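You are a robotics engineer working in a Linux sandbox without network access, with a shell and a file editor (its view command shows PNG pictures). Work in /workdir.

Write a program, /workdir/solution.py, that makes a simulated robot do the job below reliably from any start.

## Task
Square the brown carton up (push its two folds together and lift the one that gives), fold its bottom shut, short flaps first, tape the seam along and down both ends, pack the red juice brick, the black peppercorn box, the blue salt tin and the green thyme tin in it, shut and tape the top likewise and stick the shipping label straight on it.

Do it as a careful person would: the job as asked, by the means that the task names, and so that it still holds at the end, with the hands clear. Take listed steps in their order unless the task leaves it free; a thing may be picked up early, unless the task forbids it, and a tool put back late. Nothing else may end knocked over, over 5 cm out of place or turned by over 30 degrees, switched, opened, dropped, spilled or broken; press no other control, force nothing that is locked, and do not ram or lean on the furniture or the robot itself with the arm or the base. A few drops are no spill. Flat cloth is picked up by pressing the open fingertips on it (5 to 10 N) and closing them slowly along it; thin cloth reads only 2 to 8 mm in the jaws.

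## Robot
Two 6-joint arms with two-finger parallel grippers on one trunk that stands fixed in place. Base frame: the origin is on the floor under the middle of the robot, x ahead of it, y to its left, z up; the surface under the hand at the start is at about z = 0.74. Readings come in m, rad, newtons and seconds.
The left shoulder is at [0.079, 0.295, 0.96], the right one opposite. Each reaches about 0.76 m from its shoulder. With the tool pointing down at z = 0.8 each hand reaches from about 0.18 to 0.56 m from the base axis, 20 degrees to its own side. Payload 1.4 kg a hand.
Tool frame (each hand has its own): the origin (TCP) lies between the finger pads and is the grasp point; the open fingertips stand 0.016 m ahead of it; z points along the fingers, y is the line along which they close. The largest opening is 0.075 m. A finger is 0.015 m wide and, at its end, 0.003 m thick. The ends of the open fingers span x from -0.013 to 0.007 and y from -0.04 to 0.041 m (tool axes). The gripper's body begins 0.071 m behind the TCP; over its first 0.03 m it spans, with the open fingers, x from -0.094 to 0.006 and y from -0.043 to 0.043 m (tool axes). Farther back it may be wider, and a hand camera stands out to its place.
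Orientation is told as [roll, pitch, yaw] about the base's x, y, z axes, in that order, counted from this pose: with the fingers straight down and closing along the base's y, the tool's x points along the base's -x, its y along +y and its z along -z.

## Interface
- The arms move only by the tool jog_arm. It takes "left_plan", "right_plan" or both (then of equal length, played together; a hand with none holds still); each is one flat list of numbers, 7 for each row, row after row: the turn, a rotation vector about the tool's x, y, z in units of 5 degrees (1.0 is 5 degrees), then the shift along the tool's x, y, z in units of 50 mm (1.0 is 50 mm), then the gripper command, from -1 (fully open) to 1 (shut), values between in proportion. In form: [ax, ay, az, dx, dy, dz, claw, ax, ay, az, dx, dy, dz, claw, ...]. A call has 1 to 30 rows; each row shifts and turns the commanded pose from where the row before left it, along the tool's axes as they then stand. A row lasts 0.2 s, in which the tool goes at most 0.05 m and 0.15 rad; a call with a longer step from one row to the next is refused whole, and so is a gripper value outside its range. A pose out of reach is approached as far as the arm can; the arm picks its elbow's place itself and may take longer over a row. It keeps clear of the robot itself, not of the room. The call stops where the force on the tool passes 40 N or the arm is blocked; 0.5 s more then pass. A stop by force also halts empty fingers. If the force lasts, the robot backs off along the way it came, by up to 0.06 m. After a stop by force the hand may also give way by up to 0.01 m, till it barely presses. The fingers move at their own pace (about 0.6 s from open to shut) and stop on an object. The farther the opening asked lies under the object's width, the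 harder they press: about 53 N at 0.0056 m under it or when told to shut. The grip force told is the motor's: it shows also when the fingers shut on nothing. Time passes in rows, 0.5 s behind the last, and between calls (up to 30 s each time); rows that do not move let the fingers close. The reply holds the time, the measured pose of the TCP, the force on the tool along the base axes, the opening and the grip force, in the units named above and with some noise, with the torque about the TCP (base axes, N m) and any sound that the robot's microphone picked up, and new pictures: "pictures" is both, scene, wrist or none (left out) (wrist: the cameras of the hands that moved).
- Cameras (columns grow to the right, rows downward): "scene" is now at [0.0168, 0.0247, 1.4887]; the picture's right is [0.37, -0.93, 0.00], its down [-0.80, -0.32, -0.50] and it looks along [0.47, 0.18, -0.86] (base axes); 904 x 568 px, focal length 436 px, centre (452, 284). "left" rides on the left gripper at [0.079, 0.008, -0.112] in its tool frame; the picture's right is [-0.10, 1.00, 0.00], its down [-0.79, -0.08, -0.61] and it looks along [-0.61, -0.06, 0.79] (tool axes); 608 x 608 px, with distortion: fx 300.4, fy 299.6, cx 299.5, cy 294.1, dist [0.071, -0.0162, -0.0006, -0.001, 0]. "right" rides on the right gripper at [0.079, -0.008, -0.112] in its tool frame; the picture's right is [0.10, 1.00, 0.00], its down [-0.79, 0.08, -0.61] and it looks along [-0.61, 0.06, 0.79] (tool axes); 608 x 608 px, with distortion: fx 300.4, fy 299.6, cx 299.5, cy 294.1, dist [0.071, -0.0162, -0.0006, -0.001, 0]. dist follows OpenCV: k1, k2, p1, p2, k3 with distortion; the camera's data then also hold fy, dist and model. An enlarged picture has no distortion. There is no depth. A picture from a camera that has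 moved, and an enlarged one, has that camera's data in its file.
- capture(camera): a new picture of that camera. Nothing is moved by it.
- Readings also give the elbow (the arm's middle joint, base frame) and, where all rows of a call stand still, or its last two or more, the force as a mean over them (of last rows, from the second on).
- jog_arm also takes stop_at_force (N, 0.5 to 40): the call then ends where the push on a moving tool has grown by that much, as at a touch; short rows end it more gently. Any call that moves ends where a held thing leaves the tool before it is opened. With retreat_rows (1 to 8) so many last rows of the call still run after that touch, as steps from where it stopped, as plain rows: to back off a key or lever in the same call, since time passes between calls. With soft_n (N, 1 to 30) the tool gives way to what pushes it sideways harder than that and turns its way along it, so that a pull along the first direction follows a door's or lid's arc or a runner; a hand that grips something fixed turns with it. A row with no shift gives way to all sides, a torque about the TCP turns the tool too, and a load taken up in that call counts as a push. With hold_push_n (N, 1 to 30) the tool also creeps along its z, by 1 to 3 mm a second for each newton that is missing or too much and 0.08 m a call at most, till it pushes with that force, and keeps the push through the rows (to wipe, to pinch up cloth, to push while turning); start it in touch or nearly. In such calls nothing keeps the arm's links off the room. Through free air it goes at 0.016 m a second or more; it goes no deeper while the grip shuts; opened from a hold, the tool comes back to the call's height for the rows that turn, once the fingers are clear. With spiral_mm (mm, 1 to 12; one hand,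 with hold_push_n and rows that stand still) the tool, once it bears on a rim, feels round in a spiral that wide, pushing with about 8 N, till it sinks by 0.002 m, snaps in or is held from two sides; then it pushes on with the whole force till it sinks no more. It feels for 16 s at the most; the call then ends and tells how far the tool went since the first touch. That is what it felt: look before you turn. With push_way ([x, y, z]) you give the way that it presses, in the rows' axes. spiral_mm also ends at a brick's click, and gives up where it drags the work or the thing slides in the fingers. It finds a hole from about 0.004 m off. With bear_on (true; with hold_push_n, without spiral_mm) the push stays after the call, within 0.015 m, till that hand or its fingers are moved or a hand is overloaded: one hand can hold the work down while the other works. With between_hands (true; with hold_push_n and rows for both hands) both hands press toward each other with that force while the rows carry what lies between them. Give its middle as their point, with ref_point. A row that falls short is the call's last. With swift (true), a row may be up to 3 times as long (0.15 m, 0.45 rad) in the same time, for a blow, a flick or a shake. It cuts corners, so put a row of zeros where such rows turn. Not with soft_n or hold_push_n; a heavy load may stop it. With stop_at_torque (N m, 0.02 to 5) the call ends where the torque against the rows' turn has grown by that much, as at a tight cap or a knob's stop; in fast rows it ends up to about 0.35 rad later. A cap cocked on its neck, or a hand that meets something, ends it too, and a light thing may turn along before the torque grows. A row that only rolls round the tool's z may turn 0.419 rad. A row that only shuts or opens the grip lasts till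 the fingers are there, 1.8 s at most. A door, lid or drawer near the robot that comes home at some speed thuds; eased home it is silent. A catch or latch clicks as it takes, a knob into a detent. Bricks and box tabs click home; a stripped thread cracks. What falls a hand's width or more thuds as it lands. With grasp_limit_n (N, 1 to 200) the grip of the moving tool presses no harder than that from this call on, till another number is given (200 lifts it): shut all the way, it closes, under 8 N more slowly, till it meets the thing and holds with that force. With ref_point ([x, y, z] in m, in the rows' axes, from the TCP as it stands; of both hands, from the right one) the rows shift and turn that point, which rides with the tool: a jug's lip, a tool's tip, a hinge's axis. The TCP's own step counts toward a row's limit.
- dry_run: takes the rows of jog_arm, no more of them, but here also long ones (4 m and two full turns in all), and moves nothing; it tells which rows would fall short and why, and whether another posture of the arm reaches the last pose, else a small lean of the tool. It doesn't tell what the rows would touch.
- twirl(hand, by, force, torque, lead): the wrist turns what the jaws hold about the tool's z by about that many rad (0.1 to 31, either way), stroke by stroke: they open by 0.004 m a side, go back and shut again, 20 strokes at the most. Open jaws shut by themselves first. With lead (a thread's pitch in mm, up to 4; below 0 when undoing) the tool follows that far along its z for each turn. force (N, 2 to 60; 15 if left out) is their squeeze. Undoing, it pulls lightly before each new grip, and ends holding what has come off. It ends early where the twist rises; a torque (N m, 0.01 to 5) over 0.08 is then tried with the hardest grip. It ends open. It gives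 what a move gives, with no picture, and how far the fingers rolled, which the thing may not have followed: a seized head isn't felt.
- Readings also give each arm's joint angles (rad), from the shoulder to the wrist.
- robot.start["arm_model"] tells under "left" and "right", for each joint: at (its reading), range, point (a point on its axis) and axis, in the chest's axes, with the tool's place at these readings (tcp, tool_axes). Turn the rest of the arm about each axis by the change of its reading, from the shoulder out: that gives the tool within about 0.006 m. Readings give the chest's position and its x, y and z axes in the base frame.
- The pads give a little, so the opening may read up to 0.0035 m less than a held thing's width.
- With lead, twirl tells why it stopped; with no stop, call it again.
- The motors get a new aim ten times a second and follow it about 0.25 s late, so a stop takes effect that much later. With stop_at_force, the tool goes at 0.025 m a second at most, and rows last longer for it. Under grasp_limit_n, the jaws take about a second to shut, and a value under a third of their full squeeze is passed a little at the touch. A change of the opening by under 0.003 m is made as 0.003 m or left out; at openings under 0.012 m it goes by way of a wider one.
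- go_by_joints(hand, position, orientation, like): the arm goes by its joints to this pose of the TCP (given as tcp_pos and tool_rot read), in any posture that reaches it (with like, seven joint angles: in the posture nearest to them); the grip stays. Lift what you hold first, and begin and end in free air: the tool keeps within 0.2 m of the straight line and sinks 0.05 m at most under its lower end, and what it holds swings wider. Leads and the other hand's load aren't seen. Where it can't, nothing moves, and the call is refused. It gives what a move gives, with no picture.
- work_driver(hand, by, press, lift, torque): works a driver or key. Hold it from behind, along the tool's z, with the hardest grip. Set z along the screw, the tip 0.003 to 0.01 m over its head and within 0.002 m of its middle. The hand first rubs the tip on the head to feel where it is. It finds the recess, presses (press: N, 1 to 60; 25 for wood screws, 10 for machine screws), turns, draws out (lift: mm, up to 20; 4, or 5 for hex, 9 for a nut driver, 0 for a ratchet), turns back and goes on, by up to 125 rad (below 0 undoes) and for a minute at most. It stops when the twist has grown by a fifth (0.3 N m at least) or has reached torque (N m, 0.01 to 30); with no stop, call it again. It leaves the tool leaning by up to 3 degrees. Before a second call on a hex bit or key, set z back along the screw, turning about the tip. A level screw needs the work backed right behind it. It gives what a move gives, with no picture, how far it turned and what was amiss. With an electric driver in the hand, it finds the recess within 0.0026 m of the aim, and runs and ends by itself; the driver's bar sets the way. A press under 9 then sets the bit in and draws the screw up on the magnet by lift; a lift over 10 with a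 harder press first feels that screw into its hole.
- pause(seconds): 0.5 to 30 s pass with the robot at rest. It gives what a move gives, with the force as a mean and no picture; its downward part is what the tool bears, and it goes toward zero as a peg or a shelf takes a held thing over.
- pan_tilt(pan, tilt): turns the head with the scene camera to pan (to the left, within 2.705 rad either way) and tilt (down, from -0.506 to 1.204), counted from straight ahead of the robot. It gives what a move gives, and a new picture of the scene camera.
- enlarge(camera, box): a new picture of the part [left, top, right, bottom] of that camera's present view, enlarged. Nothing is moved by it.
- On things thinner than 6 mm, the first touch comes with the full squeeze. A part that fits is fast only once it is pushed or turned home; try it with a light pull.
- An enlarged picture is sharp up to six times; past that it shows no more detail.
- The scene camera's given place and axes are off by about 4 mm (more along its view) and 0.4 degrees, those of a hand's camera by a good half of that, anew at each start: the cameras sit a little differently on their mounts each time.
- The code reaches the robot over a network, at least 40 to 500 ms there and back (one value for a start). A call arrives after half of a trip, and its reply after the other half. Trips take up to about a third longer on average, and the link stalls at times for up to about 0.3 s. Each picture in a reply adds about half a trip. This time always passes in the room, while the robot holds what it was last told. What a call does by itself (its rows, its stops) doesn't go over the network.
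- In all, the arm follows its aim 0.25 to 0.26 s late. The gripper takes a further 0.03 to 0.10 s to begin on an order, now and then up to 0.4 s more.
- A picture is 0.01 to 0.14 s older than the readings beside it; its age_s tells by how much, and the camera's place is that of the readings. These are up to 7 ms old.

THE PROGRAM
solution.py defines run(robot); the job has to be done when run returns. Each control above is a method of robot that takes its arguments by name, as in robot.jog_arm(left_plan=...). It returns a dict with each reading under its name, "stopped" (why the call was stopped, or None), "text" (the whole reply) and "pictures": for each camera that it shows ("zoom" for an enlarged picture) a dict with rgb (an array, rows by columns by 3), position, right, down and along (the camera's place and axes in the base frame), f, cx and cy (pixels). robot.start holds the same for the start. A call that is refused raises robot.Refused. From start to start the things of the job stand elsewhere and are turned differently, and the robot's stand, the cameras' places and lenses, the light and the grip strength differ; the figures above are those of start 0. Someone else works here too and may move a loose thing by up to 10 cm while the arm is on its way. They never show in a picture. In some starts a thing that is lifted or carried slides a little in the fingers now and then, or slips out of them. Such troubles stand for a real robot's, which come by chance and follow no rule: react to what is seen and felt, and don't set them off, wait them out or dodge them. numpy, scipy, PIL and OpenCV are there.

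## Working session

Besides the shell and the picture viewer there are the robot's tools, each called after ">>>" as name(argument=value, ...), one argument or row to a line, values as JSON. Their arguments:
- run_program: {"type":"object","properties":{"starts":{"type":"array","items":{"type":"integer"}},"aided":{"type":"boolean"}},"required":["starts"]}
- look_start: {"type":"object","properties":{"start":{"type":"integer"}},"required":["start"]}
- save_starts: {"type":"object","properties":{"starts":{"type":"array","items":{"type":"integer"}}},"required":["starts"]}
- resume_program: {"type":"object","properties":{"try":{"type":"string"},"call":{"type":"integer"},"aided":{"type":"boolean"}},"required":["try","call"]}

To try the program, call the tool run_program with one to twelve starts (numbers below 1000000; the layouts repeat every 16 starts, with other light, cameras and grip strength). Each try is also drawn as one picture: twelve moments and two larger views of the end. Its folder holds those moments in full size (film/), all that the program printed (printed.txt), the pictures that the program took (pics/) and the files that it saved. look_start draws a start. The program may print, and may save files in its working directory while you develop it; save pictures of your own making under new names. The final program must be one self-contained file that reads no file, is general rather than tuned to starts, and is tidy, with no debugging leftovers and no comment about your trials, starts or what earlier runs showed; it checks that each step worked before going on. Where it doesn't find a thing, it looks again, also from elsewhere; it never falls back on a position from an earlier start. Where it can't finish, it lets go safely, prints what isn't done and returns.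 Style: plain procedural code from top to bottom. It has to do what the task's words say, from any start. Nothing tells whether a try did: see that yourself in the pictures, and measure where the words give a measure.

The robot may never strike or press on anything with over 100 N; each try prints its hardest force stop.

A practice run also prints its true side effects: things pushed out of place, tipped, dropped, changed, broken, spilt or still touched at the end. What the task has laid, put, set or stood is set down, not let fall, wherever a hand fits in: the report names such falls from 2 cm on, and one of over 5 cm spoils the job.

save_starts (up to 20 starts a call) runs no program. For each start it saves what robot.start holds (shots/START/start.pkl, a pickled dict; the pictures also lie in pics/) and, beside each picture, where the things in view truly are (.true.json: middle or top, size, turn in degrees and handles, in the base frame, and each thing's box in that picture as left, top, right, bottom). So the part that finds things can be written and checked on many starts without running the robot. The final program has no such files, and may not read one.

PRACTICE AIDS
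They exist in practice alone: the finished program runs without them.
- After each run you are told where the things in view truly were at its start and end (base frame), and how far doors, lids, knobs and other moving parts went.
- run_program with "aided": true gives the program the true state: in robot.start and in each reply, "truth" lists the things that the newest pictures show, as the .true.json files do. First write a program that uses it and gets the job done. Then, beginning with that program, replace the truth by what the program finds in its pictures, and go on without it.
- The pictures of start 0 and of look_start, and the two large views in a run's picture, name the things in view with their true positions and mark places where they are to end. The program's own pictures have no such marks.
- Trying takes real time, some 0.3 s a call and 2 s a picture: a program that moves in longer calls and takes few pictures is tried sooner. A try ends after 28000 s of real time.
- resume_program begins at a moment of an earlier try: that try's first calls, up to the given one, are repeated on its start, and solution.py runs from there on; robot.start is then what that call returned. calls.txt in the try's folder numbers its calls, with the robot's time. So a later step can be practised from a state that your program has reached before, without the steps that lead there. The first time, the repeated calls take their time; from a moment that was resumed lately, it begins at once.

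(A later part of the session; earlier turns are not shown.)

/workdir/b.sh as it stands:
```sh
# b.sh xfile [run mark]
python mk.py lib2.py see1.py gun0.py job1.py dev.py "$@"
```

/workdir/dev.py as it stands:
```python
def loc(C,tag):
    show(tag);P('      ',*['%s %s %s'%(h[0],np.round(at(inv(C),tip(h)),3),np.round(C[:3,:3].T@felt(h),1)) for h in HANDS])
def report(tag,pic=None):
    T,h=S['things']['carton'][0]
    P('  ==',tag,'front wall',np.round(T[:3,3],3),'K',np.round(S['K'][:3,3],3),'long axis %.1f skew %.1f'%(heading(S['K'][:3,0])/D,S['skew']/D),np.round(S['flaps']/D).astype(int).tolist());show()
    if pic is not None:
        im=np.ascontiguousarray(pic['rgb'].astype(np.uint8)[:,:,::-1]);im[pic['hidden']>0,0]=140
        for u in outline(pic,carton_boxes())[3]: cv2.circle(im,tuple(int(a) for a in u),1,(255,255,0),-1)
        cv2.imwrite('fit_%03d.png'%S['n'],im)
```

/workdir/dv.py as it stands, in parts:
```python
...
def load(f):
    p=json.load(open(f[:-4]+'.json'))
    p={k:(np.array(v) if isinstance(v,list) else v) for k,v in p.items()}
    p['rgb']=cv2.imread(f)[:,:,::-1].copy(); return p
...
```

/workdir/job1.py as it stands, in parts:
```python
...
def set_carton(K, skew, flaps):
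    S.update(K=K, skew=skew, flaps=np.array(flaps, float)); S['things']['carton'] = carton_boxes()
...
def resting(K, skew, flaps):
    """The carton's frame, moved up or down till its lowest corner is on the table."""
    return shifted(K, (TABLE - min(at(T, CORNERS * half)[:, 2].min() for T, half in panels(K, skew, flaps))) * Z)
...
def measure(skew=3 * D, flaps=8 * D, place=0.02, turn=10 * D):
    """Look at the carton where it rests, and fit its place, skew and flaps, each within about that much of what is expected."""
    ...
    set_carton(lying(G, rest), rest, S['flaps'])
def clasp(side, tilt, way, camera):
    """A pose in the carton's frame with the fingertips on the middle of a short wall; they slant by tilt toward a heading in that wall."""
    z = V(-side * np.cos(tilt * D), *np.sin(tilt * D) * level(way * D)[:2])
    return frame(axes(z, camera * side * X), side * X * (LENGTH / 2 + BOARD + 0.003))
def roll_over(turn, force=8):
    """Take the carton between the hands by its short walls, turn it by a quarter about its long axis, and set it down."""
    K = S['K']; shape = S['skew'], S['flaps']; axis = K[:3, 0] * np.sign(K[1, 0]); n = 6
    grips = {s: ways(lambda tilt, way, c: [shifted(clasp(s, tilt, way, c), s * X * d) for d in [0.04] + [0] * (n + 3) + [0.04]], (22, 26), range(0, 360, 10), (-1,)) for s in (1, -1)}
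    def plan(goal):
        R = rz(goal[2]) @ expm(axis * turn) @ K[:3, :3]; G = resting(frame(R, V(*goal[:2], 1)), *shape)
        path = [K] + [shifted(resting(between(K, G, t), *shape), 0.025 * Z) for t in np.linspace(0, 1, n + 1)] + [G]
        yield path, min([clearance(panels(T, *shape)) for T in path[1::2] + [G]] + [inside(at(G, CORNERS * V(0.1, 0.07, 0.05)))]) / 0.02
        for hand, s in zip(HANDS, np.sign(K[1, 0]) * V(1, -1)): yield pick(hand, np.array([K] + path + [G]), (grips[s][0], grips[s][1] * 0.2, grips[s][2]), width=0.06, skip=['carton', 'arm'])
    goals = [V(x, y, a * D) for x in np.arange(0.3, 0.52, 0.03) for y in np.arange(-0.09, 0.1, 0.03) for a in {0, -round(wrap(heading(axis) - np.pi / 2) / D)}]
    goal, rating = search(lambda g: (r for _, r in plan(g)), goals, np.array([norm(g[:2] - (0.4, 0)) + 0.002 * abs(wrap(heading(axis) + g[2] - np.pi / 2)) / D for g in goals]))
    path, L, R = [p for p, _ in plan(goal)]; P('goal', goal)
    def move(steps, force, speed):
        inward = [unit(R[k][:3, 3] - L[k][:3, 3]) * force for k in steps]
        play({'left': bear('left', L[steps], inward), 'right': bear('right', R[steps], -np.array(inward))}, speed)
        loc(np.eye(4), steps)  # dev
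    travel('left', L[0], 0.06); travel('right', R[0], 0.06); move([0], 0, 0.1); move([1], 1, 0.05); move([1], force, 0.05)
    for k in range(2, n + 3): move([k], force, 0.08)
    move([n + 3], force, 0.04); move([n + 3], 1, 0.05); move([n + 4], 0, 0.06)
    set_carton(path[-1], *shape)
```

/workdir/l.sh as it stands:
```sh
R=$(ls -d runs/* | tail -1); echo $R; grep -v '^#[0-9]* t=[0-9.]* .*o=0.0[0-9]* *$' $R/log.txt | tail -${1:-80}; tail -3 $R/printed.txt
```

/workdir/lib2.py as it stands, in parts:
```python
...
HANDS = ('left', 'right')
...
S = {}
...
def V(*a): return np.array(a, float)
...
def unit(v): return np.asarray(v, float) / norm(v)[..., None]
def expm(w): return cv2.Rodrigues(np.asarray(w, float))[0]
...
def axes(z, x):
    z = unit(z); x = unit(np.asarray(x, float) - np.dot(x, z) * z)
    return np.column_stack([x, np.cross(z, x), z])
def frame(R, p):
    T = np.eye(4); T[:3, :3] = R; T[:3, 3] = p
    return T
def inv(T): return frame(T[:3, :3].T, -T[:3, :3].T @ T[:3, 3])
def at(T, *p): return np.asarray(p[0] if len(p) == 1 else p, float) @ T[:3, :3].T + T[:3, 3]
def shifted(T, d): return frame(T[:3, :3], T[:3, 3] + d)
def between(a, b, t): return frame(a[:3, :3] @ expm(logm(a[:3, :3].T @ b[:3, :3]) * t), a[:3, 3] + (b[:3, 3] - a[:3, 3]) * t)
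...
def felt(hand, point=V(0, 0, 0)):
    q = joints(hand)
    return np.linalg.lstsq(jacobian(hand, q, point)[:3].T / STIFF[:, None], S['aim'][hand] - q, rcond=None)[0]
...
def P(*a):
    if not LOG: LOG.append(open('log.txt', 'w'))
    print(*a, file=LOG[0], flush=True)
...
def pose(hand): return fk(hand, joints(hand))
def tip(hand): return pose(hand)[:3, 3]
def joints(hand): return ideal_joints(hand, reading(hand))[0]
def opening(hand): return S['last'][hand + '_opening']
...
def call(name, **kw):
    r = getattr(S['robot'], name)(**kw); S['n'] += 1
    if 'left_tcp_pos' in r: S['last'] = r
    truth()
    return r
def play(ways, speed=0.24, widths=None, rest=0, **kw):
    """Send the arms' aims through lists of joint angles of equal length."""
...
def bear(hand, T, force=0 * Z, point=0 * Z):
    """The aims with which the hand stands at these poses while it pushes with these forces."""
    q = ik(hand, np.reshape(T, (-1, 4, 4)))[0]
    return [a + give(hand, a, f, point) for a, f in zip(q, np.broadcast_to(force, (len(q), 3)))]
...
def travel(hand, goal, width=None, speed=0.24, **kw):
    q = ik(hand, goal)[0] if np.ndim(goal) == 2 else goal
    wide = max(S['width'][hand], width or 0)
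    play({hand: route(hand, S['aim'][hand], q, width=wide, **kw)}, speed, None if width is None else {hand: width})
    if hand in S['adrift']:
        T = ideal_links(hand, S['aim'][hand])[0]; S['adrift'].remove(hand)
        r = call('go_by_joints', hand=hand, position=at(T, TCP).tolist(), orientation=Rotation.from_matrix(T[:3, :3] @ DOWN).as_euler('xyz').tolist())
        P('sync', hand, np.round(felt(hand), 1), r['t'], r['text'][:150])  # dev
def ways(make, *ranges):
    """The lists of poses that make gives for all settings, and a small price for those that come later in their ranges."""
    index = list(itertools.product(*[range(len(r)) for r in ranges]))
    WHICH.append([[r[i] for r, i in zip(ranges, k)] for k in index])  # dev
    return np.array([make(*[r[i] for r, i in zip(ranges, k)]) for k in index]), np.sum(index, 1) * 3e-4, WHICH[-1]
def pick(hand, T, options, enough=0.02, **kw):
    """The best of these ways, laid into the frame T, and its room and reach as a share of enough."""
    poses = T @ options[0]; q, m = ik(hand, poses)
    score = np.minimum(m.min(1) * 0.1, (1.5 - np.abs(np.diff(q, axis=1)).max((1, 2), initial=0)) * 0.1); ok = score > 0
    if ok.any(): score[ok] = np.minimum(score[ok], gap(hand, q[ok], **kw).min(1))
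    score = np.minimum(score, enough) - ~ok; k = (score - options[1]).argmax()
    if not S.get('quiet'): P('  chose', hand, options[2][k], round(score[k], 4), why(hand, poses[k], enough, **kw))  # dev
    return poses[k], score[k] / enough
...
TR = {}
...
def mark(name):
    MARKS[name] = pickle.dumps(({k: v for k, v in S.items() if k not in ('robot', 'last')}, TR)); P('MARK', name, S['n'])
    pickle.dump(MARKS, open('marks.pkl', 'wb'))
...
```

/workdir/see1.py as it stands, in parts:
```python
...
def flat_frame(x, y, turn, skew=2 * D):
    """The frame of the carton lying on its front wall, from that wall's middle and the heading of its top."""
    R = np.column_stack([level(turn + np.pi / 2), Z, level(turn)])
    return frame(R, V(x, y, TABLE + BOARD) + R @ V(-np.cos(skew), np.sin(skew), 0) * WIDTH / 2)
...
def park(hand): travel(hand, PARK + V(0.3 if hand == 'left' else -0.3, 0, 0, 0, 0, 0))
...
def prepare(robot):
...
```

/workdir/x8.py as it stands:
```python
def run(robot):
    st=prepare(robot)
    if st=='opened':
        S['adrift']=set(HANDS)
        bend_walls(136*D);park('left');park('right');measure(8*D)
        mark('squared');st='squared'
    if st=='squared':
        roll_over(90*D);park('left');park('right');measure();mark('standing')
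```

```bash
cd /workdir && sh l.sh 110 | cut -c1-200
```

```text
runs/044_start6
  chose left [110] 0.0102 {'reach': ((0.1), 0, [0.2, 1.1, 1.6, -0.1, -1.4, -1.0]), 'table': ((0.01), 1), 'green thyme tin': ((0.015), 0), 'label': ((0.015), 0)}
  chose right [100] 0.0007 {'reach': ((0.02), 1, [0.1, 1.1, 2.0, -1.5, 1.1, 1.6]), 'table': ((0.016), 1), 'red tape gun': ((0.001), 0)}
== 20 -1 8 0.06
   held t 219.7 [0.495, 0.042, 0.742] -95.0 0 tips [0.504 0.15  0.822] [ 0.483 -0.065  0.822] [-1.1 -6.6 -1.3] [ 0.8  6.7 -0. ]
   up t 221.0 [0.493, 0.042, 0.772] -94.0 1 tips [0.502 0.151 0.853] [ 0.483 -0.065  0.854] [ 0.2 -7.4  0.6] [0.8 6.5 0.6]
   wait t 222.8 [0.492, 0.042, 0.772] -94.0 1 tips [0.502 0.151 0.853] [ 0.482 -0.065  0.853] [ 0.5 -7.4  0.9] [0.8 6.5 0.8]
   wait t 224.5 [0.492, 0.042, 0.772] -94.0 1 tips [0.502 0.151 0.853] [ 0.482 -0.065  0.853] [ 0.5 -7.4  0.9] [0.8 6.5 0.8]
   wait t 226.2 [0.492, 0.042, 0.772] -94.0 1 tips [0.502 0.151 0.853] [ 0.482 -0.065  0.853] [ 0.5 -7.4  0.9] [0.8 6.5 0.8]
   down t 228.1 [0.492, 0.042, 0.743] -94.0 1 tips [0.501 0.15  0.823] [ 0.482 -0.065  0.823] [-0.5 -6.8 -0.6] [1.  7.  0.5]
  chose left [110] 0.0102 {'reach': ((0.11), 0, [0.2, 1.1, 1.6, -0.2, -1.4, -1.1]), 'table': ((0.01), 1), 'green thyme tin': ((0.015), 0)}
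  chose right [130] 0.0005 {'table': ((0.004), 1), 'red tape gun': ((0.0), 0)}
== 20 -1 14 0.06
   held t 237.6 [0.495, 0.04, 0.742] -94.0 0 tips [0.499 0.148 0.82 ] [ 0.484 -0.066  0.823] [ -0.9 -12.5  -0.4] [ 0.7 12.2 -0.5]
   up t 238.9 [0.494, 0.041, 0.773] -93.0 1 tips [0.498 0.147 0.853] [ 0.485 -0.066  0.854] [ -1.3 -12.3  -0.6] [ 0.9 11.8  0.3]
   wait t 240.7 [0.494, 0.04, 0.772] -93.0 1 tips [0.498 0.147 0.853] [ 0.485 -0.066  0.853] [ -1.3 -12.3  -0.6] [ 1.  11.8  0.5]
   wait t 242.4 [0.494, 0.04, 0.773] -93.0 1 tips [0.498 0.147 0.853] [ 0.485 -0.066  0.853] [ -0.7 -12.5   0.3] [ 0.9 11.8  0.4]
   wait t 244.1 [0.494, 0.04, 0.773] -93.0 1 tips [0.498 0.147 0.853] [ 0.485 -0.066  0.853] [ -0.7 -12.5   0.3] [ 0.9 11.8  0.4]
   down t 246.1 [0.494, 0.04, 0.742] -93.0 0 tips [0.498 0.148 0.821] [ 0.484 -0.066  0.823] [ -0.9 -12.5  -0.4] [ 1.3 12.6  0.3]
  chose left [110] 0.0102 {'reach': ((0.12), 0, [0.2, 1.1, 1.6, -0.3, -1.4, -1.1]), 'table': ((0.01), 1), 'green thyme tin': ((0.015), 0), 'label': ((0.019), 0)}
  chose right [130] -0.001 {'table': ((0.004), 1), 'red tape gun': ((-0.001), 0)}
== 20 -1 5 0.06
   held t 254.1 [0.497, 0.039, 0.742] -93.0 0 tips [0.504 0.148 0.823] [ 0.487 -0.07   0.823] [-0.4 -4.1 -1.1] [ 0.6  4.1 -0.1]
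   up t 255.4 [0.495, 0.039, 0.77] -93.0 1 tips [0.503 0.148 0.853] [ 0.488 -0.07   0.853] [-0.3 -4.2 -0.2] [0.6 3.6 0.5]
   wait t 257.2 [0.495, 0.039, 0.77] -93.0 1 tips [0.503 0.148 0.852] [ 0.488 -0.07   0.853] [-0.3 -4.2 -0.2] [0.6 3.6 0.5]
   wait t 258.9 [0.495, 0.039, 0.77] -93.0 1 tips [0.502 0.148 0.852] [ 0.488 -0.07   0.853] [-0.3 -4.2 -0.2] [0.6 3.6 0.5]
   wait t 260.6 [0.495, 0.039, 0.77] -93.0 1 tips [0.502 0.148 0.852] [ 0.488 -0.07   0.853] [-0.4 -4.2 -0.2] [0.6 3.6 0.5]
   down t 262.5 [0.494, 0.039, 0.742] -93.0 0 tips [0.501 0.147 0.823] [ 0.485 -0.07   0.823] [ 0.1 -4.1 -0.1] [1.3 4.8 0.8]
  chose left [130] 0.0181 {'green thyme tin': ((0.018), 0)}
  chose right [150] 0.0106 {'red tape gun': ((0.011), 1)}
== 26 1 8 0.06
   held t 281.2 [0.498, 0.038, 0.742] -93.0 0 tips [0.501 0.146 0.825] [ 0.487 -0.07   0.824] [ 0.2 -8.1 -1.3] [ 1.5  8.6 -1.5]
   up t 282.5 [0.495, 0.036, 0.758] -93.0 9 tips [0.5   0.144 0.859] [ 0.486 -0.069  0.856] [-2.4 -5.3 -0.2] [-0.9  4.8  0.5]
   wait t 284.2 [0.495, 0.035, 0.759] -93.0 9 tips [0.5   0.144 0.858] [ 0.486 -0.069  0.856] [-2.4 -5.2 -0.2] [-0.9  4.9  0.5]
   wait t 285.9 [0.495, 0.035, 0.759] -94.0 9 tips [0.5   0.144 0.859] [ 0.486 -0.069  0.856] [-2.4 -5.2 -0.2] [-1.   4.8  0.4]
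   wait t 287.6 [0.495, 0.035, 0.759] -94.0 9 tips [0.5   0.144 0.859] [ 0.486 -0.069  0.856] [-2.7 -5.1 -0.3] [-0.9  4.8  0.5]
   down t 289.6 [0.495, 0.036, 0.742] -94.0 0 tips [0.5   0.147 0.825] [ 0.491 -0.069  0.827] [ 0.9 -9.1 -1. ] [ 1.4  8.6 -1.2]
  chose left [120] 0.0154 {'reach': ((0.15), 0, [0.1, 1.1, 1.6, 0.0, -1.4, -1.0]), 'table': ((0.018), 1), 'green thyme tin': ((0.018), 0), 'label': ((0.015), 0)}
  chose right [130] -0.0002 {'table': ((0.016), 0), 'red tape gun': ((-0.0), 0)}
== 20 -1 8 0.0
   held t 307.1 [0.497, 0.037, 0.742] -94.0 0 tips [0.501 0.143 0.82 ] [ 0.486 -0.073  0.823] [-0.6 -6.8 -0.4] [ 0.4  6.8 -0.6]
   up t 308.4 [0.496, 0.037, 0.772] -94.0 1 tips [0.501 0.143 0.852] [ 0.487 -0.073  0.854] [-0.3 -7.1  0.1] [ 0.1  6.  -0.2]
   wait t 310.2 [0.495, 0.037, 0.772] -94.0 1 tips [0.501 0.143 0.851] [ 0.487 -0.073  0.853] [-0.5 -7.  -0. ] [ 0.1  6.  -0.2]
   wait t 311.9 [0.495, 0.037, 0.772] -94.0 1 tips [0.501 0.143 0.851] [ 0.487 -0.073  0.853] [-0.5 -7.  -0. ] [ 0.1  6.  -0.2]
   wait t 313.6 [0.495, 0.037, 0.772] -94.0 1 tips [0.501 0.143 0.852] [ 0.487 -0.073  0.854] [-0.5 -7.  -0. ] [ 0.2  6.  -0.2]
   down t 315.5 [0.495, 0.037, 0.743] -94.0 1 tips [0.499 0.142 0.822] [ 0.486 -0.073  0.824] [-1.2 -6.5 -1. ] [ 0.7  7.  -0. ]
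```

```bash
cd /workdir && python - <<'E'
s=open('job1.py').read()
s=s.replace("    grips = {s: ways(lambda tilt, way, c: [shifted(clasp(s, tilt, way, c), s * X * d) for d in [0.04] + [0] * (n + 3) + [0.04]], (22, 26), range(0, 360, 10), (-1,)) for s in (1, -1)}",
"""    high = 0.022 * np.sign((K[:3, 1] + expm(axis * turn) @ K[:3, 1])[2]) * Y
    grips = {s: ways(lambda tilt, way: [shifted(clasp(s, tilt, way), s * X * d + high) for d in [0.025] + [0] * (n + 3) + [0.025]], (18, 21), range(0, 360, 10)) for s in (1, -1)}""")
s=s.replace("def clasp(side, tilt, way, camera):","def clasp(side, tilt, way):").replace("axes(z, camera * side * X)","axes(z, -side * X)").replace("def roll_over(turn, force=8)","def roll_over(turn, force=10)")
open('job1.py','w').write(s)
E
sh b.sh x8.py 040 squared
```

```text
runs/040_start6 call 135
```

>>> resume_program(
  try="040_start6",
  call=135,
  aided=true,
)

```text
start 6: the program ran to its end; ended at 245 s after 19 calls; force stops 0; side effects: none; picture: runs/045_start6/film.png
truly, at the start (base frame, m): brown carton middle [0.505, 0.1, 0.742], turned -90.0 degrees; red juice brick middle [0.398, 0.269, 0.758], turned 2.0 degrees; brown carton inside top [0.458, 0.1, 0.818], turned -90.0 degrees; black peppercorn box middle [0.41, 0.37, 0.755], turned 0.0 degrees; blue salt tin middle [0.594, 0.443, 0.76], turned -133.0 degrees; green thyme tin middle [0.488, 0.39, 0.759], turned -179.0 degrees; shipping label middle [0.65, 0.3, 0.815], turned -90.0 degrees; brown carton back bottom flap middle [0.414, -0.05, 0.751], turned to 0.0 degrees (shut 90.0, open 0.0); brown carton front bottom flap middle [0.414, 0.1, 0.742], turned to 0.0 degrees (shut 90.0, open 0.0); brown carton left bottom flap middle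 [0.418, 0.13, 0.748], turned to 0.0 degrees (shut 90.0, open 0.0); brown carton right bottom flap middle [0.418, -0.08, 0.744], turned to -0.0 degrees (shut 90.0, open 0.0); brown carton back wall middle [0.505, -0.05, 0.751], turned to 178.0 degrees (shut 90.0, open 0.0); brown carton left wall middle [0.505, 0.13, 0.748], turned to 2.0 degrees (shut 90.0, open 0.0); brown carton back top flap middle [0.596, -0.05, 0.751], turned to 0.0 degrees (shut 90.0, open 0.0); brown carton left top flap middle [0.592, 0.13, 0.748], turned to 0.0 degrees (shut 90.0, open 0.0); brown carton front top flap middle [0.596, 0.1, 0.742], turned to 0.0 degrees (shut 90.0, open 0.0)
truly, at the end (base frame, m): brown carton middle [0.448, 0.07, 0.742], turned -91.0 degrees; red juice brick middle [0.398, 0.269, 0.758], turned 2.0 degrees; black peppercorn box middle [0.41, 0.37, 0.755], turned 0.0 degrees; blue salt tin middle [0.594, 0.443, 0.76], turned -133.0 degrees; green thyme tin middle [0.488, 0.39, 0.759], turned -179.0 degrees; shipping label middle [0.65, 0.3, 0.815], turned -90.0 degrees; purple shallot pot middle [0.4, -0.47, 0.76], turned 90.0 degrees; brown carton left bottom flap middle [0.362, 0.139, 0.809], turned to 0.0 degrees (shut 90.0, open 0.0); blue thyme pot middle [0.475, -0.47, 0.76], turned 90.0 degrees; green chives pot middle [0.4, -0.545, 0.76], turned 90.0 degrees
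truly, parts that move: brown carton back bottom flap turns from 90 (shut) to 0 (open) degrees: 0 at the start, -41.2 to 0 on the way, -40.5 at the end; brown carton front bottom flap turns from 90 (shut) to 0 (open) degrees: 0 at the start, 0 to 0.2 on the way, 0.2 at the end; brown carton left bottom flap turns from 90 (shut) to 0 (open) degrees: 0 at the start, 0 to 0 on the way, 0 at the end; brown carton right bottom flap turns from 90 (shut) to 0 (open) degrees: -0 at the start, -0.5 to -0 on the way, -0.5 at the end; brown carton back wall turns from 90 (shut) to 0 (open) degrees: 178 at the start, 64.5 to 178 on the way, 128.5 at the end; brown carton left wall turns from 90 (shut) to 0 (open) degrees: 2 at the start, 2 to 115.5 on the way, 51.5 at the end; brown carton back top flap turns from 90 (shut) to 0 (open) degrees: 0 at the start, 0 to 0.1 on the way, 0.1 at the end; brown carton left top flap turns from 90 (shut) to 0 (open) degrees: 0 at the start, 0 to 0 on the way, 0 at the end
```

```bash
cd /workdir && sh l.sh 110 | cut -c1-200
```

```text
runs/045_start6
  search 0.63 price 0.02
  chose left [21, 120] 0.0159 {'reach': ((0.16), 10, [0.1, 1.0, 1.4, 1.4, -1.2, -1.5])}
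  chose right [21, 120] 0.0126 {'red tape gun': ((0.013), 0)}
goal [0.42   0.     0.0873]
   T [0] ([0.496, 0.044, 0.742], -95.0, 0) bbf:-41 lw:88 rw:88
       l [0.512 0.178 0.843] [-2.6  0.5 -0.6] r [ 0.486 -0.097  0.841] [0.4 1.2 0.3]
   T [1] ([0.496, 0.044, 0.742], -95.0, 0) bbf:-41 lw:88 rw:88
       l [0.505 0.151 0.839] [-0.2 -0.5 -0.4] r [ 0.485 -0.069  0.842] [0.3 1.1 0.2]
   T [1] ([0.496, 0.041, 0.742], -94.0, 0) bbf:-41 lw:89 rw:89
       l [0.502 0.149 0.839] [ 1.1 -9.4  0.9] r [ 0.485 -0.067  0.843] [ 0.7  8.8 -0.4]
   T [2] ([0.494, 0.041, 0.762], -94.0, 1) bbf:-41 lw:90 rw:90
       l [0.503 0.148 0.861] [ 1.3 -9.4  1.2] r [ 0.484 -0.067  0.862] [ 0.5  8.4 -0.4]
   T [3] ([0.459, 0.037, 0.788], -93.0, 16) bbf:-41 lw:91 rw:91
       l [0.492 0.144 0.885] [  1.9 -10.6   0.6] r [ 0.478 -0.072  0.884] [-0.1  6.6  0.7]
   T [4] ([0.459, 0.018, 0.782], -97.0, 23) bbf:-41 lw:116 rw:116
       l [0.481 0.124 0.908] [ 0.4 -4.2  0.2] r [ 0.467 -0.071  0.911] [-0.1  3.   0.8]
   T [5] ([0.454, 0.019, 0.742], -94.0, 0) bbf:-41 lw:86 rw:86
       l [0.466 0.109 0.921] [-0.8  0.1 -0.1] r [ 0.457 -0.071  0.925] [-0.4 -0.4  0.6]
   T [6] ([0.454, 0.019, 0.742], -94.0, 0) bbf:-41 lw:86 rw:86
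       l [0.457 0.105 0.928] [-0.6 -0.9 -0.2] r [ 0.451 -0.077  0.933] [-1.1 -1.2  0.4]
   T [7] ([0.454, 0.019, 0.742], -94.0, 0) bbf:-41 lw:86 rw:86
       l [0.447 0.099 0.923] [ 0.6 -1.4 -0.9] r [ 0.442 -0.084  0.92 ] [-1.3 -1.8  0.9]
   T [8] ([0.453, 0.019, 0.742], -93.0, 0) bbf:-41 lw:84 rw:84
       l [0.444 0.094 0.918] [-2.3 -0.6 -2.4] r [ 0.444 -0.091  0.919] [-2.3 -1.6 -2.4]
   T [9] ([0.453, 0.019, 0.743], -93.0, 2) bbf:-41 lw:84 rw:84
       l [0.45  0.093 0.919] [ 0.  -1.4 -7.6] r [ 0.448 -0.092  0.918] [ 3.9  2.3 -9.6]
   T [9] ([0.454, 0.019, 0.744], -93.0, 3) bbf:-41 lw:81 rw:81
       l [0.452 0.099 0.912] [-0.2  4.5 -7.7] r [ 0.453 -0.102  0.916] [  4.1  -1.5 -10.6]
   T [10] ([0.446, 0.068, 0.757], -90.0, 8) bbf:-41 lw:54 rw:54
       l [0.442 0.135 0.871] [-0.5  1.1 -0.4] r [ 0.447 -0.135  0.877] [-1.9 -1.  -0.8]
  == measured 0.23 front wall [0.329 0.    0.869] K [0.406 0.    0.869] long axis 94.2 skew 85.8 [[-1, -6, -42, 11], [-3, 0, -1, 1]]
   T  ([0.448, 0.07, 0.742], -91.0, 0) bbf:-40
MARK standing 154
```

```bash
cd /workdir && cat > x9.py <<'E'
def run(robot):
    st=prepare(robot)
    for turn,force,w in ((0,10,0.06),(40,10,0.06),(40,10,0.03)):
        c=TR['brown carton'];K=flat_frame(*c['centre'][:2],(c['yaw']+90)*D,89*D);set_carton(K,89*D,S['flaps'])
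        path=[K,K]+[frame(expm(K[:3,0]*turn*D*max(0,t-0.25)/0.75)@K[:3,:3],K[:3,3]+0.095*t**0.7*Z) for t in np.linspace(0,1,9)[1:]];g={}
        for hand,s in zip(HANDS,(1,-1)):
            o=ways(lambda way:[shifted(clasp(s,20,way),s*X*d+Y*0.02) for d in [0.025]+[0]*9],range(90,160,10))
            g[hand]=pick(hand,np.array(path),o,width=w,skip=['carton','arm'])[0]
        L,R=g['left'],g['right']
        def move(k,f,speed):
            n=unit(R[k][:3,3]-L[k][:3,3])*f
            play({'left':bear('left',L[k],n),'right':bear('right',R[k],-n)},speed)
        def say(k):
            c=TR['brown carton'];E=inv(path[k]);P('  ',k,'t %.1f'%S['last']['t'],np.round(at(E,c['centre']),3),c['yaw'],c['tilt'],*['%s %s %s o%.4f'%(h[0],np.round(at(E,tip(h))*1e3),np.round(E[:3,:3]@pose(h)[:3,1],2)[0],opening(h)) for h in HANDS],np.round(felt('left'),1),np.round(felt('right'),1))
            return abs(at(E,c['centre'])[0])<0.025
        P('==',turn,force,w)
        travel('left',L[0],w);travel('right',R[0],w);move(1,1,0.05);move(1,force,0.05);say(1)
        for k in range(2,10):
            move(k,force,0.06)
            if not say(k): break
        for j in range(k-1,0,-1): move(j,force,0.08)
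        say(1);move(1,1,0.05);move(0,0,0.05);call('capture',camera='scene')
E
sh b.sh x9.py 040 squared
```

```text
runs/040_start6 call 135
```

>>> resume_program(
  try="040_start6",
  call=135,
  aided=true,
)

```text
start 6: the program ran to its end; ended at 275 s after 55 calls; force stops 0; side effects: kit carton left is still touched; picture: runs/046_start6/film.png
truly, at the start (base frame, m): brown carton middle [0.505, 0.1, 0.742], turned -90.0 degrees; red juice brick middle [0.398, 0.269, 0.758], turned 2.0 degrees; brown carton inside top [0.458, 0.1, 0.818], turned -90.0 degrees; black peppercorn box middle [0.41, 0.37, 0.755], turned 0.0 degrees; blue salt tin middle [0.594, 0.443, 0.76], turned -133.0 degrees; green thyme tin middle [0.488, 0.39, 0.759], turned -179.0 degrees; shipping label middle [0.65, 0.3, 0.815], turned -90.0 degrees; brown carton back bottom flap middle [0.414, -0.05, 0.751], turned to 0.0 degrees (shut 90.0, open 0.0); brown carton front bottom flap middle [0.414, 0.1, 0.742], turned to 0.0 degrees (shut 90.0, open 0.0); brown carton left bottom flap middle [0.418, 0.13, 0.748], turned to 0.0 degrees (shut 90.0, open 0.0); brown carton right bottom flap middle [0.418, -0.08, 0.744], turned to -0.0 degrees (shut 90.0, open 0.0); brown carton back wall middle [0.505, -0.05, 0.751], turned to 178.0 degrees (shut 90.0, open 0.0); brown carton left wall middle [0.505, 0.13, 0.748], turned to 2.0 degrees (shut 90.0, open 0.0); brown carton back top flap middle [0.596, -0.05, 0.751], turned to 0.0 degrees (shut 90.0, open 0.0); brown carton left top flap middle [0.592, 0.13, 0.748], turned to 0.0 degrees (shut 90.0, open 0.0); brown carton front top flap middle [0.596, 0.1, 0.742], turned to 0.0 degrees (shut 90.0, open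 0.0)
truly, at the end (base frame, m): brown carton middle [0.489, 0.148, 0.742], turned -94.0 degrees; red juice brick middle [0.398, 0.285, 0.758], turned -4.0 degrees; brown carton inside top [0.442, 0.152, 0.818], turned -94.0 degrees; black peppercorn box middle [0.41, 0.37, 0.755], turned 0.0 degrees; blue salt tin middle [0.594, 0.443, 0.76], turned -133.0 degrees; green thyme tin middle [0.488, 0.39, 0.759], turned -179.0 degrees; shipping label middle [0.65, 0.3, 0.815], turned -90.0 degrees; brown carton left wall middle [0.493, 0.2, 0.797], turned to 44.1 degrees (shut 90.0, open 0.0); brown carton left bottom flap middle [0.406, 0.207, 0.797], turned to 0.5 degrees (shut 90.0, open 0.0); brown carton right wall middle [0.477, -0.012, 0.795], turned to 44.1 degrees (shut 90.0, open 0.0); brown carton left top flap middle [0.581, 0.194, 0.797], turned to -0.0 degrees (shut 90.0, open 0.0); brown carton front bottom flap middle [0.398, 0.155, 0.742], turned to 0.5 degrees (shut 90.0, open 0.0); brown carton right bottom flap middle [0.39, -0.005, 0.794], turned to -0.5 degrees (shut 90.0, open 0.0); brown carton right top flap middle [0.565, -0.018, 0.795], turned to 0.2 degrees (shut 90.0, open 0.0); brown carton back wall middle [0.481, 0.041, 0.85], turned to 135.9 degrees (shut 90.0, open 0.0); brown carton front top flap middle [0.581, 0.141, 0.742], turned to 0.5 degrees (shut 90.0, open 0.0)
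truly, parts that move: brown carton back bottom flap turns from 90 (shut) to 0 (open) degrees: 0 at the start, -41.2 to 0 on the way, -40.5 at the end; brown carton front bottom flap turns from 90 (shut) to 0 (open) degrees: 0 at the start, 0 to 0.5 on the way, 0.5 at the end; brown carton left bottom flap turns from 90 (shut) to 0 (open) degrees: 0 at the start, 0 to 0.5 on the way, 0.5 at the end; brown carton right bottom flap turns from 90 (shut) to 0 (open) degrees: -0 at the start, -0.5 to -0 on the way, -0.5 at the end; brown carton back wall turns from 90 (shut) to 0 (open) degrees: 178 at the start, 60.9 to 178 on the way, 135.9 at the end; brown carton left wall turns from 90 (shut) to 0 (open) degrees: 2 at the start, 2 to 119.1 on the way, 44.1 at the end; brown carton back top flap turns from 90 (shut) to 0 (open) degrees: 0 at the start, 0 to 0.1 on the way, 0.1 at the end; brown carton left top flap turns from 90 (shut) to 0 (open) degrees: 0 at the start, 0 to 0 on the way, -0 at the end
```

```bash
cd /workdir && sh l.sh 110 | cut -c1-200
```

```text
runs/046_start6
  chose left [130] 0.0148 {'reach': ((0.18), 0, [0.1, 1.1, 1.4, 0.5, -1.4, -0.9]), 'label': ((0.015), 0)}
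  chose right [120] 0.0106 {'red tape gun': ((0.011), 0)}
== 0 10 0.06
   1 t 219.3 [-0.001 -0.076  0.   ] -94.0 0 l [107.  12.  -4.] -0.0 o0.0596 r [-109.   22.   -3.] 0.0 o0.0599 [-2.3 -7.7 -0.1] [ 0.6  8.9 -0.6]
   2 t 220.5 [-0.001 -0.082  0.   ] -94.0 2 l [107.  11.  -3.] -0.0 o0.0596 r [-109.   15.   -3.] 0.0 o0.0599 [-2. -8.  0.] [ 0.4  8.3 -0.7]
   3 t 221.6 [-0.001 -0.08   0.001] -95.0 2 l [107.  12.  -3.] -0.0 o0.0596 r [-109.   16.   -3.] 0.0 o0.0599 [-2.7 -7.8 -0.3] [ 0.3  8.3 -0.7]
   4 t 222.7 [-0.001 -0.081  0.001] -94.0 2 l [107.  12.  -3.] 0.0 o0.0596 r [-108.   15.   -2.] 0.0 o0.0599 [-1.9 -8.1  0. ] [ 0.3  8.1 -0.5]
   5 t 223.6 [-0.001 -0.082  0.   ] -94.0 2 l [107.  11.  -3.] -0.0 o0.0596 r [-108.   14.   -2.] 0.0 o0.0599 [-2. -8.  0.] [ 0.2  8.  -0.8]
   6 t 224.6 [-0.001 -0.082  0.001] -94.0 1 l [107.  10.  -3.] -0.0 o0.0596 r [-109.   15.   -2.] 0.0 o0.0599 [-3.2 -7.6 -0.3] [ 0.3  8.2 -0.7]
   7 t 225.5 [-0.001 -0.082  0.001] -94.0 2 l [108.  11.  -3.] -0.0 o0.0596 r [-108.   15.   -2.] 0.0 o0.0599 [-2.9 -7.8 -0.3] [ 0.2  7.9 -0.7]
   8 t 226.4 [-0.001 -0.084 -0.001] -94.0 2 l [107.   9.  -4.] -0.0 o0.0596 r [-109.   13.   -2.] 0.01 o0.0599 [-2.6 -7.8 -0.1] [ 0.5  8.2 -0.3]
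   9 t 227.3 [-0.001 -0.084 -0.001] -94.0 2 l [107.   8.  -4.] -0.0 o0.0596 r [-109.   12.   -2.] 0.01 o0.0599 [-3.1 -7.6 -0.2] [ 0.4  8.1 -0.2]
   1 t 235.2 [-0.003 -0.07  -0.002] -95.0 3 l [106.  23.  -4.] 0.0 o0.0596 r [-109.   22.   -6.] 0.01 o0.0599 [-0.7 -8.2 -0. ] [1.4 9.5 0.3]
  chose left [120] 0.0146 {'reach': ((0.15), 0, [0.1, 1.0, 1.5, 0.2, -1.4, -0.9])}
  chose right [120] 0.0074 {'reach': ((0.07), 9, [0.1, 0.6, 1.9, -0.2, 1.2, 2.0]), 'red tape gun': ((0.01), 0)}
== 40 10 0.06
   1 t 243.4 [-0.001 -0.076  0.   ] -94.0 0 l [107.  17.  -4.] -0.0 o0.0596 r [-109.   21.   -5.] 0.01 o0.0599 [-0.4 -8.6 -0. ] [1.1 9.  0.2]
   2 t 244.5 [-0.001 -0.081  0.002] -94.0 1 l [107.  14.  -3.] -0.0 o0.0596 r [-109.   17.   -3.] 0.0 o0.0599 [-2.  -8.1 -0.7] [ 0.8  8.6 -0.4]
   3 t 245.6 [ 0.    -0.08   0.002] -94.0 1 l [107.  14.  -4.] -0.0 o0.0596 r [-109.   15.   -3.] 0.0 o0.0599 [-2.1 -8.1 -0.8] [ 0.7  8.4 -0.5]
   4 t 246.8 [-0.001 -0.086 -0.001] -94.0 8 l [107.  10.  -5.] -0.01 o0.0596 r [-109.   10.   -4.] 0.01 o0.0599 [-2.7 -7.9 -0.8] [0.5 8.2 0.5]
   5 t 247.9 [-0.    -0.086 -0.   ] -94.0 14 l [107.  13.  -4.] -0.0 o0.0596 r [-108.    7.   -2.] 0.01 o0.0599 [-0.5 -8.8  0. ] [0.4 7.8 0.8]
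   6 t 249.0 [ 0.001 -0.084  0.003] -94.0 21 l [107.  16.  -3.] -0.0 o0.0596 r [-108.    7.   -0.] 0.01 o0.0599 [-2.1 -8.2 -0.3] [0.1 7.1 0.9]
   7 t 250.1 [-0.002 -0.094  0.003] -101.0 27 l [104.  24.  -5.] 0.0 o0.0596 r [-107.    8.    1.] 0.02 o0.0599 [-1.6 -7.1 -0.7] [0.1 6.7 1.1]
   8 t 251.4 [-0.008 -0.102  0.047] -101.0 30 l [ 87.  20. -10.] 0.04 o0.0596 r [-97.  10.  -7.] 0.04 o0.0599 [-0.8 -1.6 -0.2] [0.2 2.7 0.3]
   9 t 252.5 [ 0.001 -0.149  0.089] -94.0 0 l [ 86.  20. -11.] 0.04 o0.0596 r [-92.   9.  -9.] 0.05 o0.0599 [-0.4 -1.3 -0.5] [-0.1  0.6  0.6]
   1 t 261.6 [ 0.    -0.076 -0.023] -92.0 0 l [ 94. 105. -23.] -0.07 o0.0577 r [-91. 109. -18.] -0.04 o0.0581 [191.  -69.5 195.2] [  6.9   5.7 -18.5]
  chose left [130] 0.0194 {'reach': ((0.19), 0, [0.2, 1.0, 1.7, 0.2, -1.3, -1.0])}
  chose right [120] 0.0142 {'reach': ((0.16), 9, [0.1, 0.6, 1.9, -0.1, 1.2, 1.9]), 'red tape gun': ((0.014), 0)}
== 40 10 0.03
   1 t 269.5 [ 0.102 -0.073  0.012] -95.0 2 l [ 91.  17. -11.] 0.02 o0.0296 r [-98.  29.  -9.] 0.02 o0.0300 [-1.1 -1.1 -0.2] [-0.2  3.5 -0.7]
   2 t 270.6 [ 0.103 -0.099  0.01 ] -95.0 0 l [ 91.  15. -10.] 0.02 o0.0296 r [-95.  20. -11.] 0.02 o0.0300 [-1.2 -1.1 -0.2] [-0.3  1.5  0. ]
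   1 t 271.7 [ 0.107 -0.075  0.008] -95.0 1 l [ 91.  25. -11.] 0.03 o0.0296 r [-96.  35. -11.] 0.02 o0.0296 [-0.1 -1.6 -0.1] [-0.1  2.6 -1.5]
```

```bash
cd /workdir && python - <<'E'
s=open('job1.py').read()
s=s.replace("path = [K] + [shifted(resting(between(K, G, t), *shape), 0.025 * Z) for t in np.linspace(0, 1, n + 1)] + [G]","path = [K] + [resting(between(K, G, t), *shape) for t in np.linspace(0, 1, n + 3)[1:-1]] + [G]").replace("def roll_over(turn, force=10)","def roll_over(turn, force=8)")
open('job1.py','w').write(s)
E
cat > x9.py <<'E'
def run(robot):
    st=prepare(robot)
    roll_over(90*D);park('left');park('right');measure();mark('standing')
    data=[];rng=np.random.default_rng(1)
    mid={h:V(0.25*s,0.1,1.3,0.9,0,0) for h,s in zip(HANDS,(1,-1))}
    for h in HANDS: travel(h,mid[h])
    for i in range(30):
        was={h:(S['aim'][h].copy(),joints(h)) for h in HANDS}
        goal={h:mid[h]+rng.uniform(-1,1,6)*V(.15,.25,.25,.5,.6,1) if i%3==0 else S['aim'][h]+rng.normal(size=6)*(0.05 if i%3==1 else 0.015) for h in HANDS}
        play({h:[goal[h]] for h in HANDS},0.1)
        data.append({h:(*was[h],S['aim'][h].copy(),joints(h)) for h in HANDS})
    pickle.dump(data,open('lag.pkl','wb'))
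E
sh b.sh x9.py 040 squared
```

```text
runs/040_start6 call 135
```

>>> resume_program(
  try="040_start6",
  call=135,
  aided=true,
)

```text
start 6: the program ran to its end; ended at 304 s after 51 calls; force stops 0; side effects: none; picture: runs/047_start6/film.png
truly, at the start (base frame, m): brown carton middle [0.505, 0.1, 0.742], turned -90.0 degrees; red juice brick middle [0.398, 0.269, 0.758], turned 2.0 degrees; brown carton inside top [0.458, 0.1, 0.818], turned -90.0 degrees; black peppercorn box middle [0.41, 0.37, 0.755], turned 0.0 degrees; blue salt tin middle [0.594, 0.443, 0.76], turned -133.0 degrees; green thyme tin middle [0.488, 0.39, 0.759], turned -179.0 degrees; shipping label middle [0.65, 0.3, 0.815], turned -90.0 degrees; brown carton back bottom flap middle [0.414, -0.05, 0.751], turned to 0.0 degrees (shut 90.0, open 0.0); brown carton front bottom flap middle [0.414, 0.1, 0.742], turned to 0.0 degrees (shut 90.0, open 0.0); brown carton left bottom flap middle [0.418, 0.13, 0.748], turned to 0.0 degrees (shut 90.0, open 0.0); brown carton right bottom flap middle [0.418, -0.08, 0.744], turned to -0.0 degrees (shut 90.0, open 0.0); brown carton back wall middle [0.505, -0.05, 0.751], turned to 178.0 degrees (shut 90.0, open 0.0); brown carton left wall middle [0.505, 0.13, 0.748], turned to 2.0 degrees (shut 90.0, open 0.0); brown carton back top flap middle [0.596, -0.05, 0.751], turned to 0.0 degrees (shut 90.0, open 0.0); brown carton left top flap middle [0.592, 0.13, 0.748], turned to 0.0 degrees (shut 90.0, open 0.0); brown carton front top flap middle [0.596, 0.1, 0.742], turned to 0.0 degrees (shut 90.0, open 0.0)
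truly, at the end (base frame, m): brown carton middle [0.405, 0.1, 0.742], turned -91.0 degrees; red juice brick middle [0.398, 0.269, 0.758], turned 2.0 degrees; black peppercorn box middle [0.41, 0.37, 0.755], turned 0.0 degrees; blue salt tin middle [0.594, 0.443, 0.76], turned -133.0 degrees; green thyme tin middle [0.488, 0.39, 0.759], turned -179.0 degrees; shipping label middle [0.65, 0.3, 0.815], turned -90.0 degrees; purple shallot pot middle [0.4, -0.47, 0.76], turned 90.0 degrees; green chives pot middle [0.4, -0.545, 0.76], turned 90.0 degrees; blue thyme pot middle [0.475, -0.47, 0.76], turned 90.0 degrees; red juice pot middle [0.475, -0.545, 0.76], turned 90.0 degrees; black vinegar pot middle [0.55, -0.47, 0.76], turned 90.0 degrees; white salt pot middle [0.55, -0.545, 0.76], turned 90.0 degrees; red tape gun middle [0.554, -0.281, 0.769], turned 10.0 degrees; yellow butter pot middle [0.625, -0.545, 0.76], turned 90.0 degrees; bamboo pot board middle [0.455, -0.725, 0.751], turned -90.0 degrees
truly, parts that move: brown carton back bottom flap turns from 90 (shut) to 0 (open) degrees: 0 at the start, -41.2 to 0 on the way, -40.5 at the end; brown carton front bottom flap turns from 90 (shut) to 0 (open) degrees: 0 at the start, 0 to 0.2 on the way, 0.2 at the end; brown carton left bottom flap turns from 90 (shut) to 0 (open) degrees: 0 at the start, 0 to 0 on the way, 0 at the end; brown carton right bottom flap turns from 90 (shut) to 0 (open) degrees: -0 at the start, -0.5 to -0 on the way, -0.5 at the end; brown carton back wall turns from 90 (shut) to 0 (open) degrees: 178 at the start, 90.3 to 178 on the way, 121.6 at the end; brown carton left wall turns from 90 (shut) to 0 (open) degrees: 2 at the start, 2 to 89.7 on the way, 58.4 at the end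; brown carton back top flap turns from 90 (shut) to 0 (open) degrees: 0 at the start, 0 to 1.1 on the way, 1.1 at the end; brown carton left top flap turns from 90 (shut) to 0 (open) degrees: 0 at the start, 0 to 0 on the way, 0 at the end
```

```bash
cd /workdir && sh l.sh 110 | cut -c1-200; python - <<'E'
import pickle,numpy as np,glob
np.set_printoptions(suppress=True,precision=2,linewidth=200)
d=pickle.load(open(sorted(glob.glob('runs/*'))[-1]+'/lag.pkl','rb'))
for h in ('left','right'):
    a0,q0,a1,q1=[np.degrees(np.array([x[h][i] for x in d])) for i in range(4)]
    for j in range(6):
        want=a1[:,j]-q0[:,j];lag=a1[:,j]-q1[:,j];big=abs(want)>2
        p,n=lag[big&(want>0)],lag[big&(want<0)]
        print(h,j,'pos %.2f+-%.2f neg %.2f+-%.2f'%(p.mean(),p.std(),n.mean(),n.std()),'small:',np.round(np.c_[want,q1[:,j]-q0[:,j]][~big][:6],1).tolist())
E
```

```text
runs/047_start6
  search 0.63 price 0.02
  chose left [21, 120] 0.0159 {'reach': ((0.16), 10, [0.1, 1.0, 1.4, 1.4, -1.2, -1.5])}
  chose right [21, 120] 0.0126 {'red tape gun': ((0.013), 0)}
goal [0.42   0.     0.0873]
   T [0] ([0.496, 0.044, 0.742], -95.0, 0) bbf:-41 lw:88 rw:88
       l [0.512 0.179 0.843] [-0.9 -0.1  0.1] r [ 0.485 -0.097  0.841] [0.3 1.3 0.2]
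   T [1] ([0.496, 0.044, 0.742], -95.0, 0) bbf:-41 lw:88 rw:88
       l [0.505 0.151 0.839] [ 0.7 -1.   0.1] r [ 0.485 -0.069  0.842] [0.3 1.  0.3]
   T [1] ([0.496, 0.041, 0.742], -94.0, 0) bbf:-41 lw:89 rw:89
       l [0.504 0.149 0.839] [-1.2 -6.4 -0.8] r [ 0.485 -0.067  0.844] [ 0.4  6.7 -0.3]
   T [2] ([0.475, 0.039, 0.759], -93.0, 9) bbf:-41 lw:89 rw:89
       l [0.496 0.146 0.855] [-1.6 -7.3 -0.9] r [ 0.483 -0.071  0.86 ] [-1.   4.9 -0.8]
   T [3] ([0.449, 0.034, 0.782], -93.0, 21) bbf:-41 lw:90 rw:90
       l [0.488 0.141 0.873] [-0.  -8.  -0.3] r [ 0.478 -0.076  0.879] [-0.9  4.7  0.2]
   T [4] ([0.448, 0.035, 0.815], -80.0, 31) bbf:-41 lw:73 rw:73
       l [0.48  0.129 0.888] [ 1.1 -5.7 -0.1] r [ 0.471 -0.081  0.885] [-0.2  4.6  1.3]
   T [5] ([0.431, 0.064, 0.768], -86.0, 15) bbf:-41 lw:56 rw:56
       l [0.469 0.117 0.897] [-0.1 -1.5 -0.4] r [ 0.46  -0.077  0.895] [-1.3 -0.6  1.1]
   T [6] ([0.425, 0.062, 0.762], -89.0, 11) bbf:-41 lw:64 rw:64
       l [0.464 0.112 0.903] [-1.9 -0.5 -0.3] r [ 0.455 -0.082  0.906] [-1.1 -0.1  0.9]
   T [7] ([0.418, 0.063, 0.742], -92.0, 0) bbf:-40 lw:71 rw:71
       l [0.456 0.106 0.904] [-0.6 -0.6 -0.5] r [ 0.45  -0.084  0.903] [ 0.4 -0.5  0.7]
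   T [8] ([0.416, 0.064, 0.742], -91.0, 0) bbf:-40 lw:67 rw:67
       l [0.449 0.101 0.899] [-0.2 -0.9 -1.1] r [ 0.447 -0.091  0.901] [-0.2  0.  -1.1]
   T [9] ([0.405, 0.1, 0.742], -91.0, 0) bbf:-40 lw:48 rw:48
       l [0.438 0.098 0.879] [-0.3 -1.1 -1.1] r [ 0.441 -0.097  0.88 ] [-0.9 -0.1 -0.9]
   T [9] ([0.405, 0.1, 0.742], -91.0, 0) bbf:-40 lw:47 rw:47
       l [0.441 0.108 0.873] [ 0.3  0.7 -0.7] r [ 0.443 -0.108  0.875] [ 0.9 -0.1 -1.3]
   T [10] ([0.405, 0.1, 0.742], -91.0, 0) bbf:-40 lw:55 rw:55
       l [0.441 0.134 0.872] [-0.9  1.5  0.1] r [ 0.442 -0.134  0.873] [ 0.3 -0.7 -0.5]
  == measured 0.05 front wall [0.34  0.017 0.869] K [0.416 0.01  0.869] long axis 88.6 skew 85.6 [[-2, -3, -41, 0], [2, 1, 1, -6]]
   T  ([0.405, 0.1, 0.742], -91.0, 0) bbf:-40 lw:58
MARK standing 154
left 0 pos 0.14+-0.14 neg -0.38+-0.19 small: [[0.2, 0.1], [1.7, 1.6], [0.2, 0.0], [0.0, -0.0], [-0.2, -0.0], [-0.8, -0.5]]
left 1 pos 0.68+-0.13 neg -0.41+-0.23 small: [[0.2, 0.1], [-1.5, -0.6], [2.0, 1.5], [0.7, 0.1], [1.6, 1.1], [0.7, 0.4]]
left 2 pos -0.02+-0.31 neg -0.51+-0.39 small: [[-0.7, -0.2], [-1.3, -0.9], [0.5, 0.4], [-0.7, 0.1], [-1.9, -1.5], [-0.8, -1.8]]
left 3 pos 0.63+-0.30 neg -0.60+-0.30 small: [[-0.1, -0.0], [-1.7, -1.5], [0.7, 0.3], [0.6, 0.6], [0.5, 0.1], [-0.3, 0.6]]
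left 4 pos 0.57+-0.24 neg -0.39+-0.17 small: [[-0.5, -0.2], [-0.2, -0.3], [0.8, 0.2], [1.7, 0.8], [0.4, 0.1], [0.3, -0.0]]
left 5 pos 0.52+-0.12 neg -0.38+-0.12 small: [[-1.1, -0.7], [-0.2, 0.2], [-0.8, -0.4], [-0.9, -0.3], [1.7, 1.5], [1.0, 0.4]]
right 0 pos 0.25+-0.15 neg -0.19+-0.11 small: [[1.6, 1.3], [0.6, 0.2], [0.2, 0.1], [-0.2, -0.1], [-0.1, 0.1], [1.6, 1.1]]
right 1 pos 0.45+-0.18 neg -0.83+-0.23 small: [[-1.8, -0.8], [-1.7, -0.7], [-2.0, -1.3], [-0.0, -0.1], [-0.3, -0.2], [0.5, 0.2]]
right 2 pos 0.54+-0.41 neg -0.13+-0.39 small: [[0.5, 0.2], [0.3, 0.0], [-0.0, -0.0], [-0.9, -0.3], [-1.3, -0.9], [-0.4, -0.6]]
right 3 pos 0.57+-0.26 neg -0.66+-0.28 small: [[-1.4, -0.9], [1.2, 0.8], [0.8, 0.7], [0.3, 0.1], [-0.5, -0.1], [0.0, 0.2]]
right 4 pos 0.27+-0.23 neg -0.49+-0.18 small: [[0.7, 0.5], [0.5, 0.4], [-0.6, -0.4], [-1.0, -0.6], [-0.5, -0.2], [0.2, 0.1]]
right 5 pos 0.54+-0.25 neg -0.49+-0.19 small: [[0.8, 0.1], [-1.4, -1.3], [-0.4, -0.0], [-1.6, -1.0], [1.3, 0.7], [0.5, 0.0]]
```

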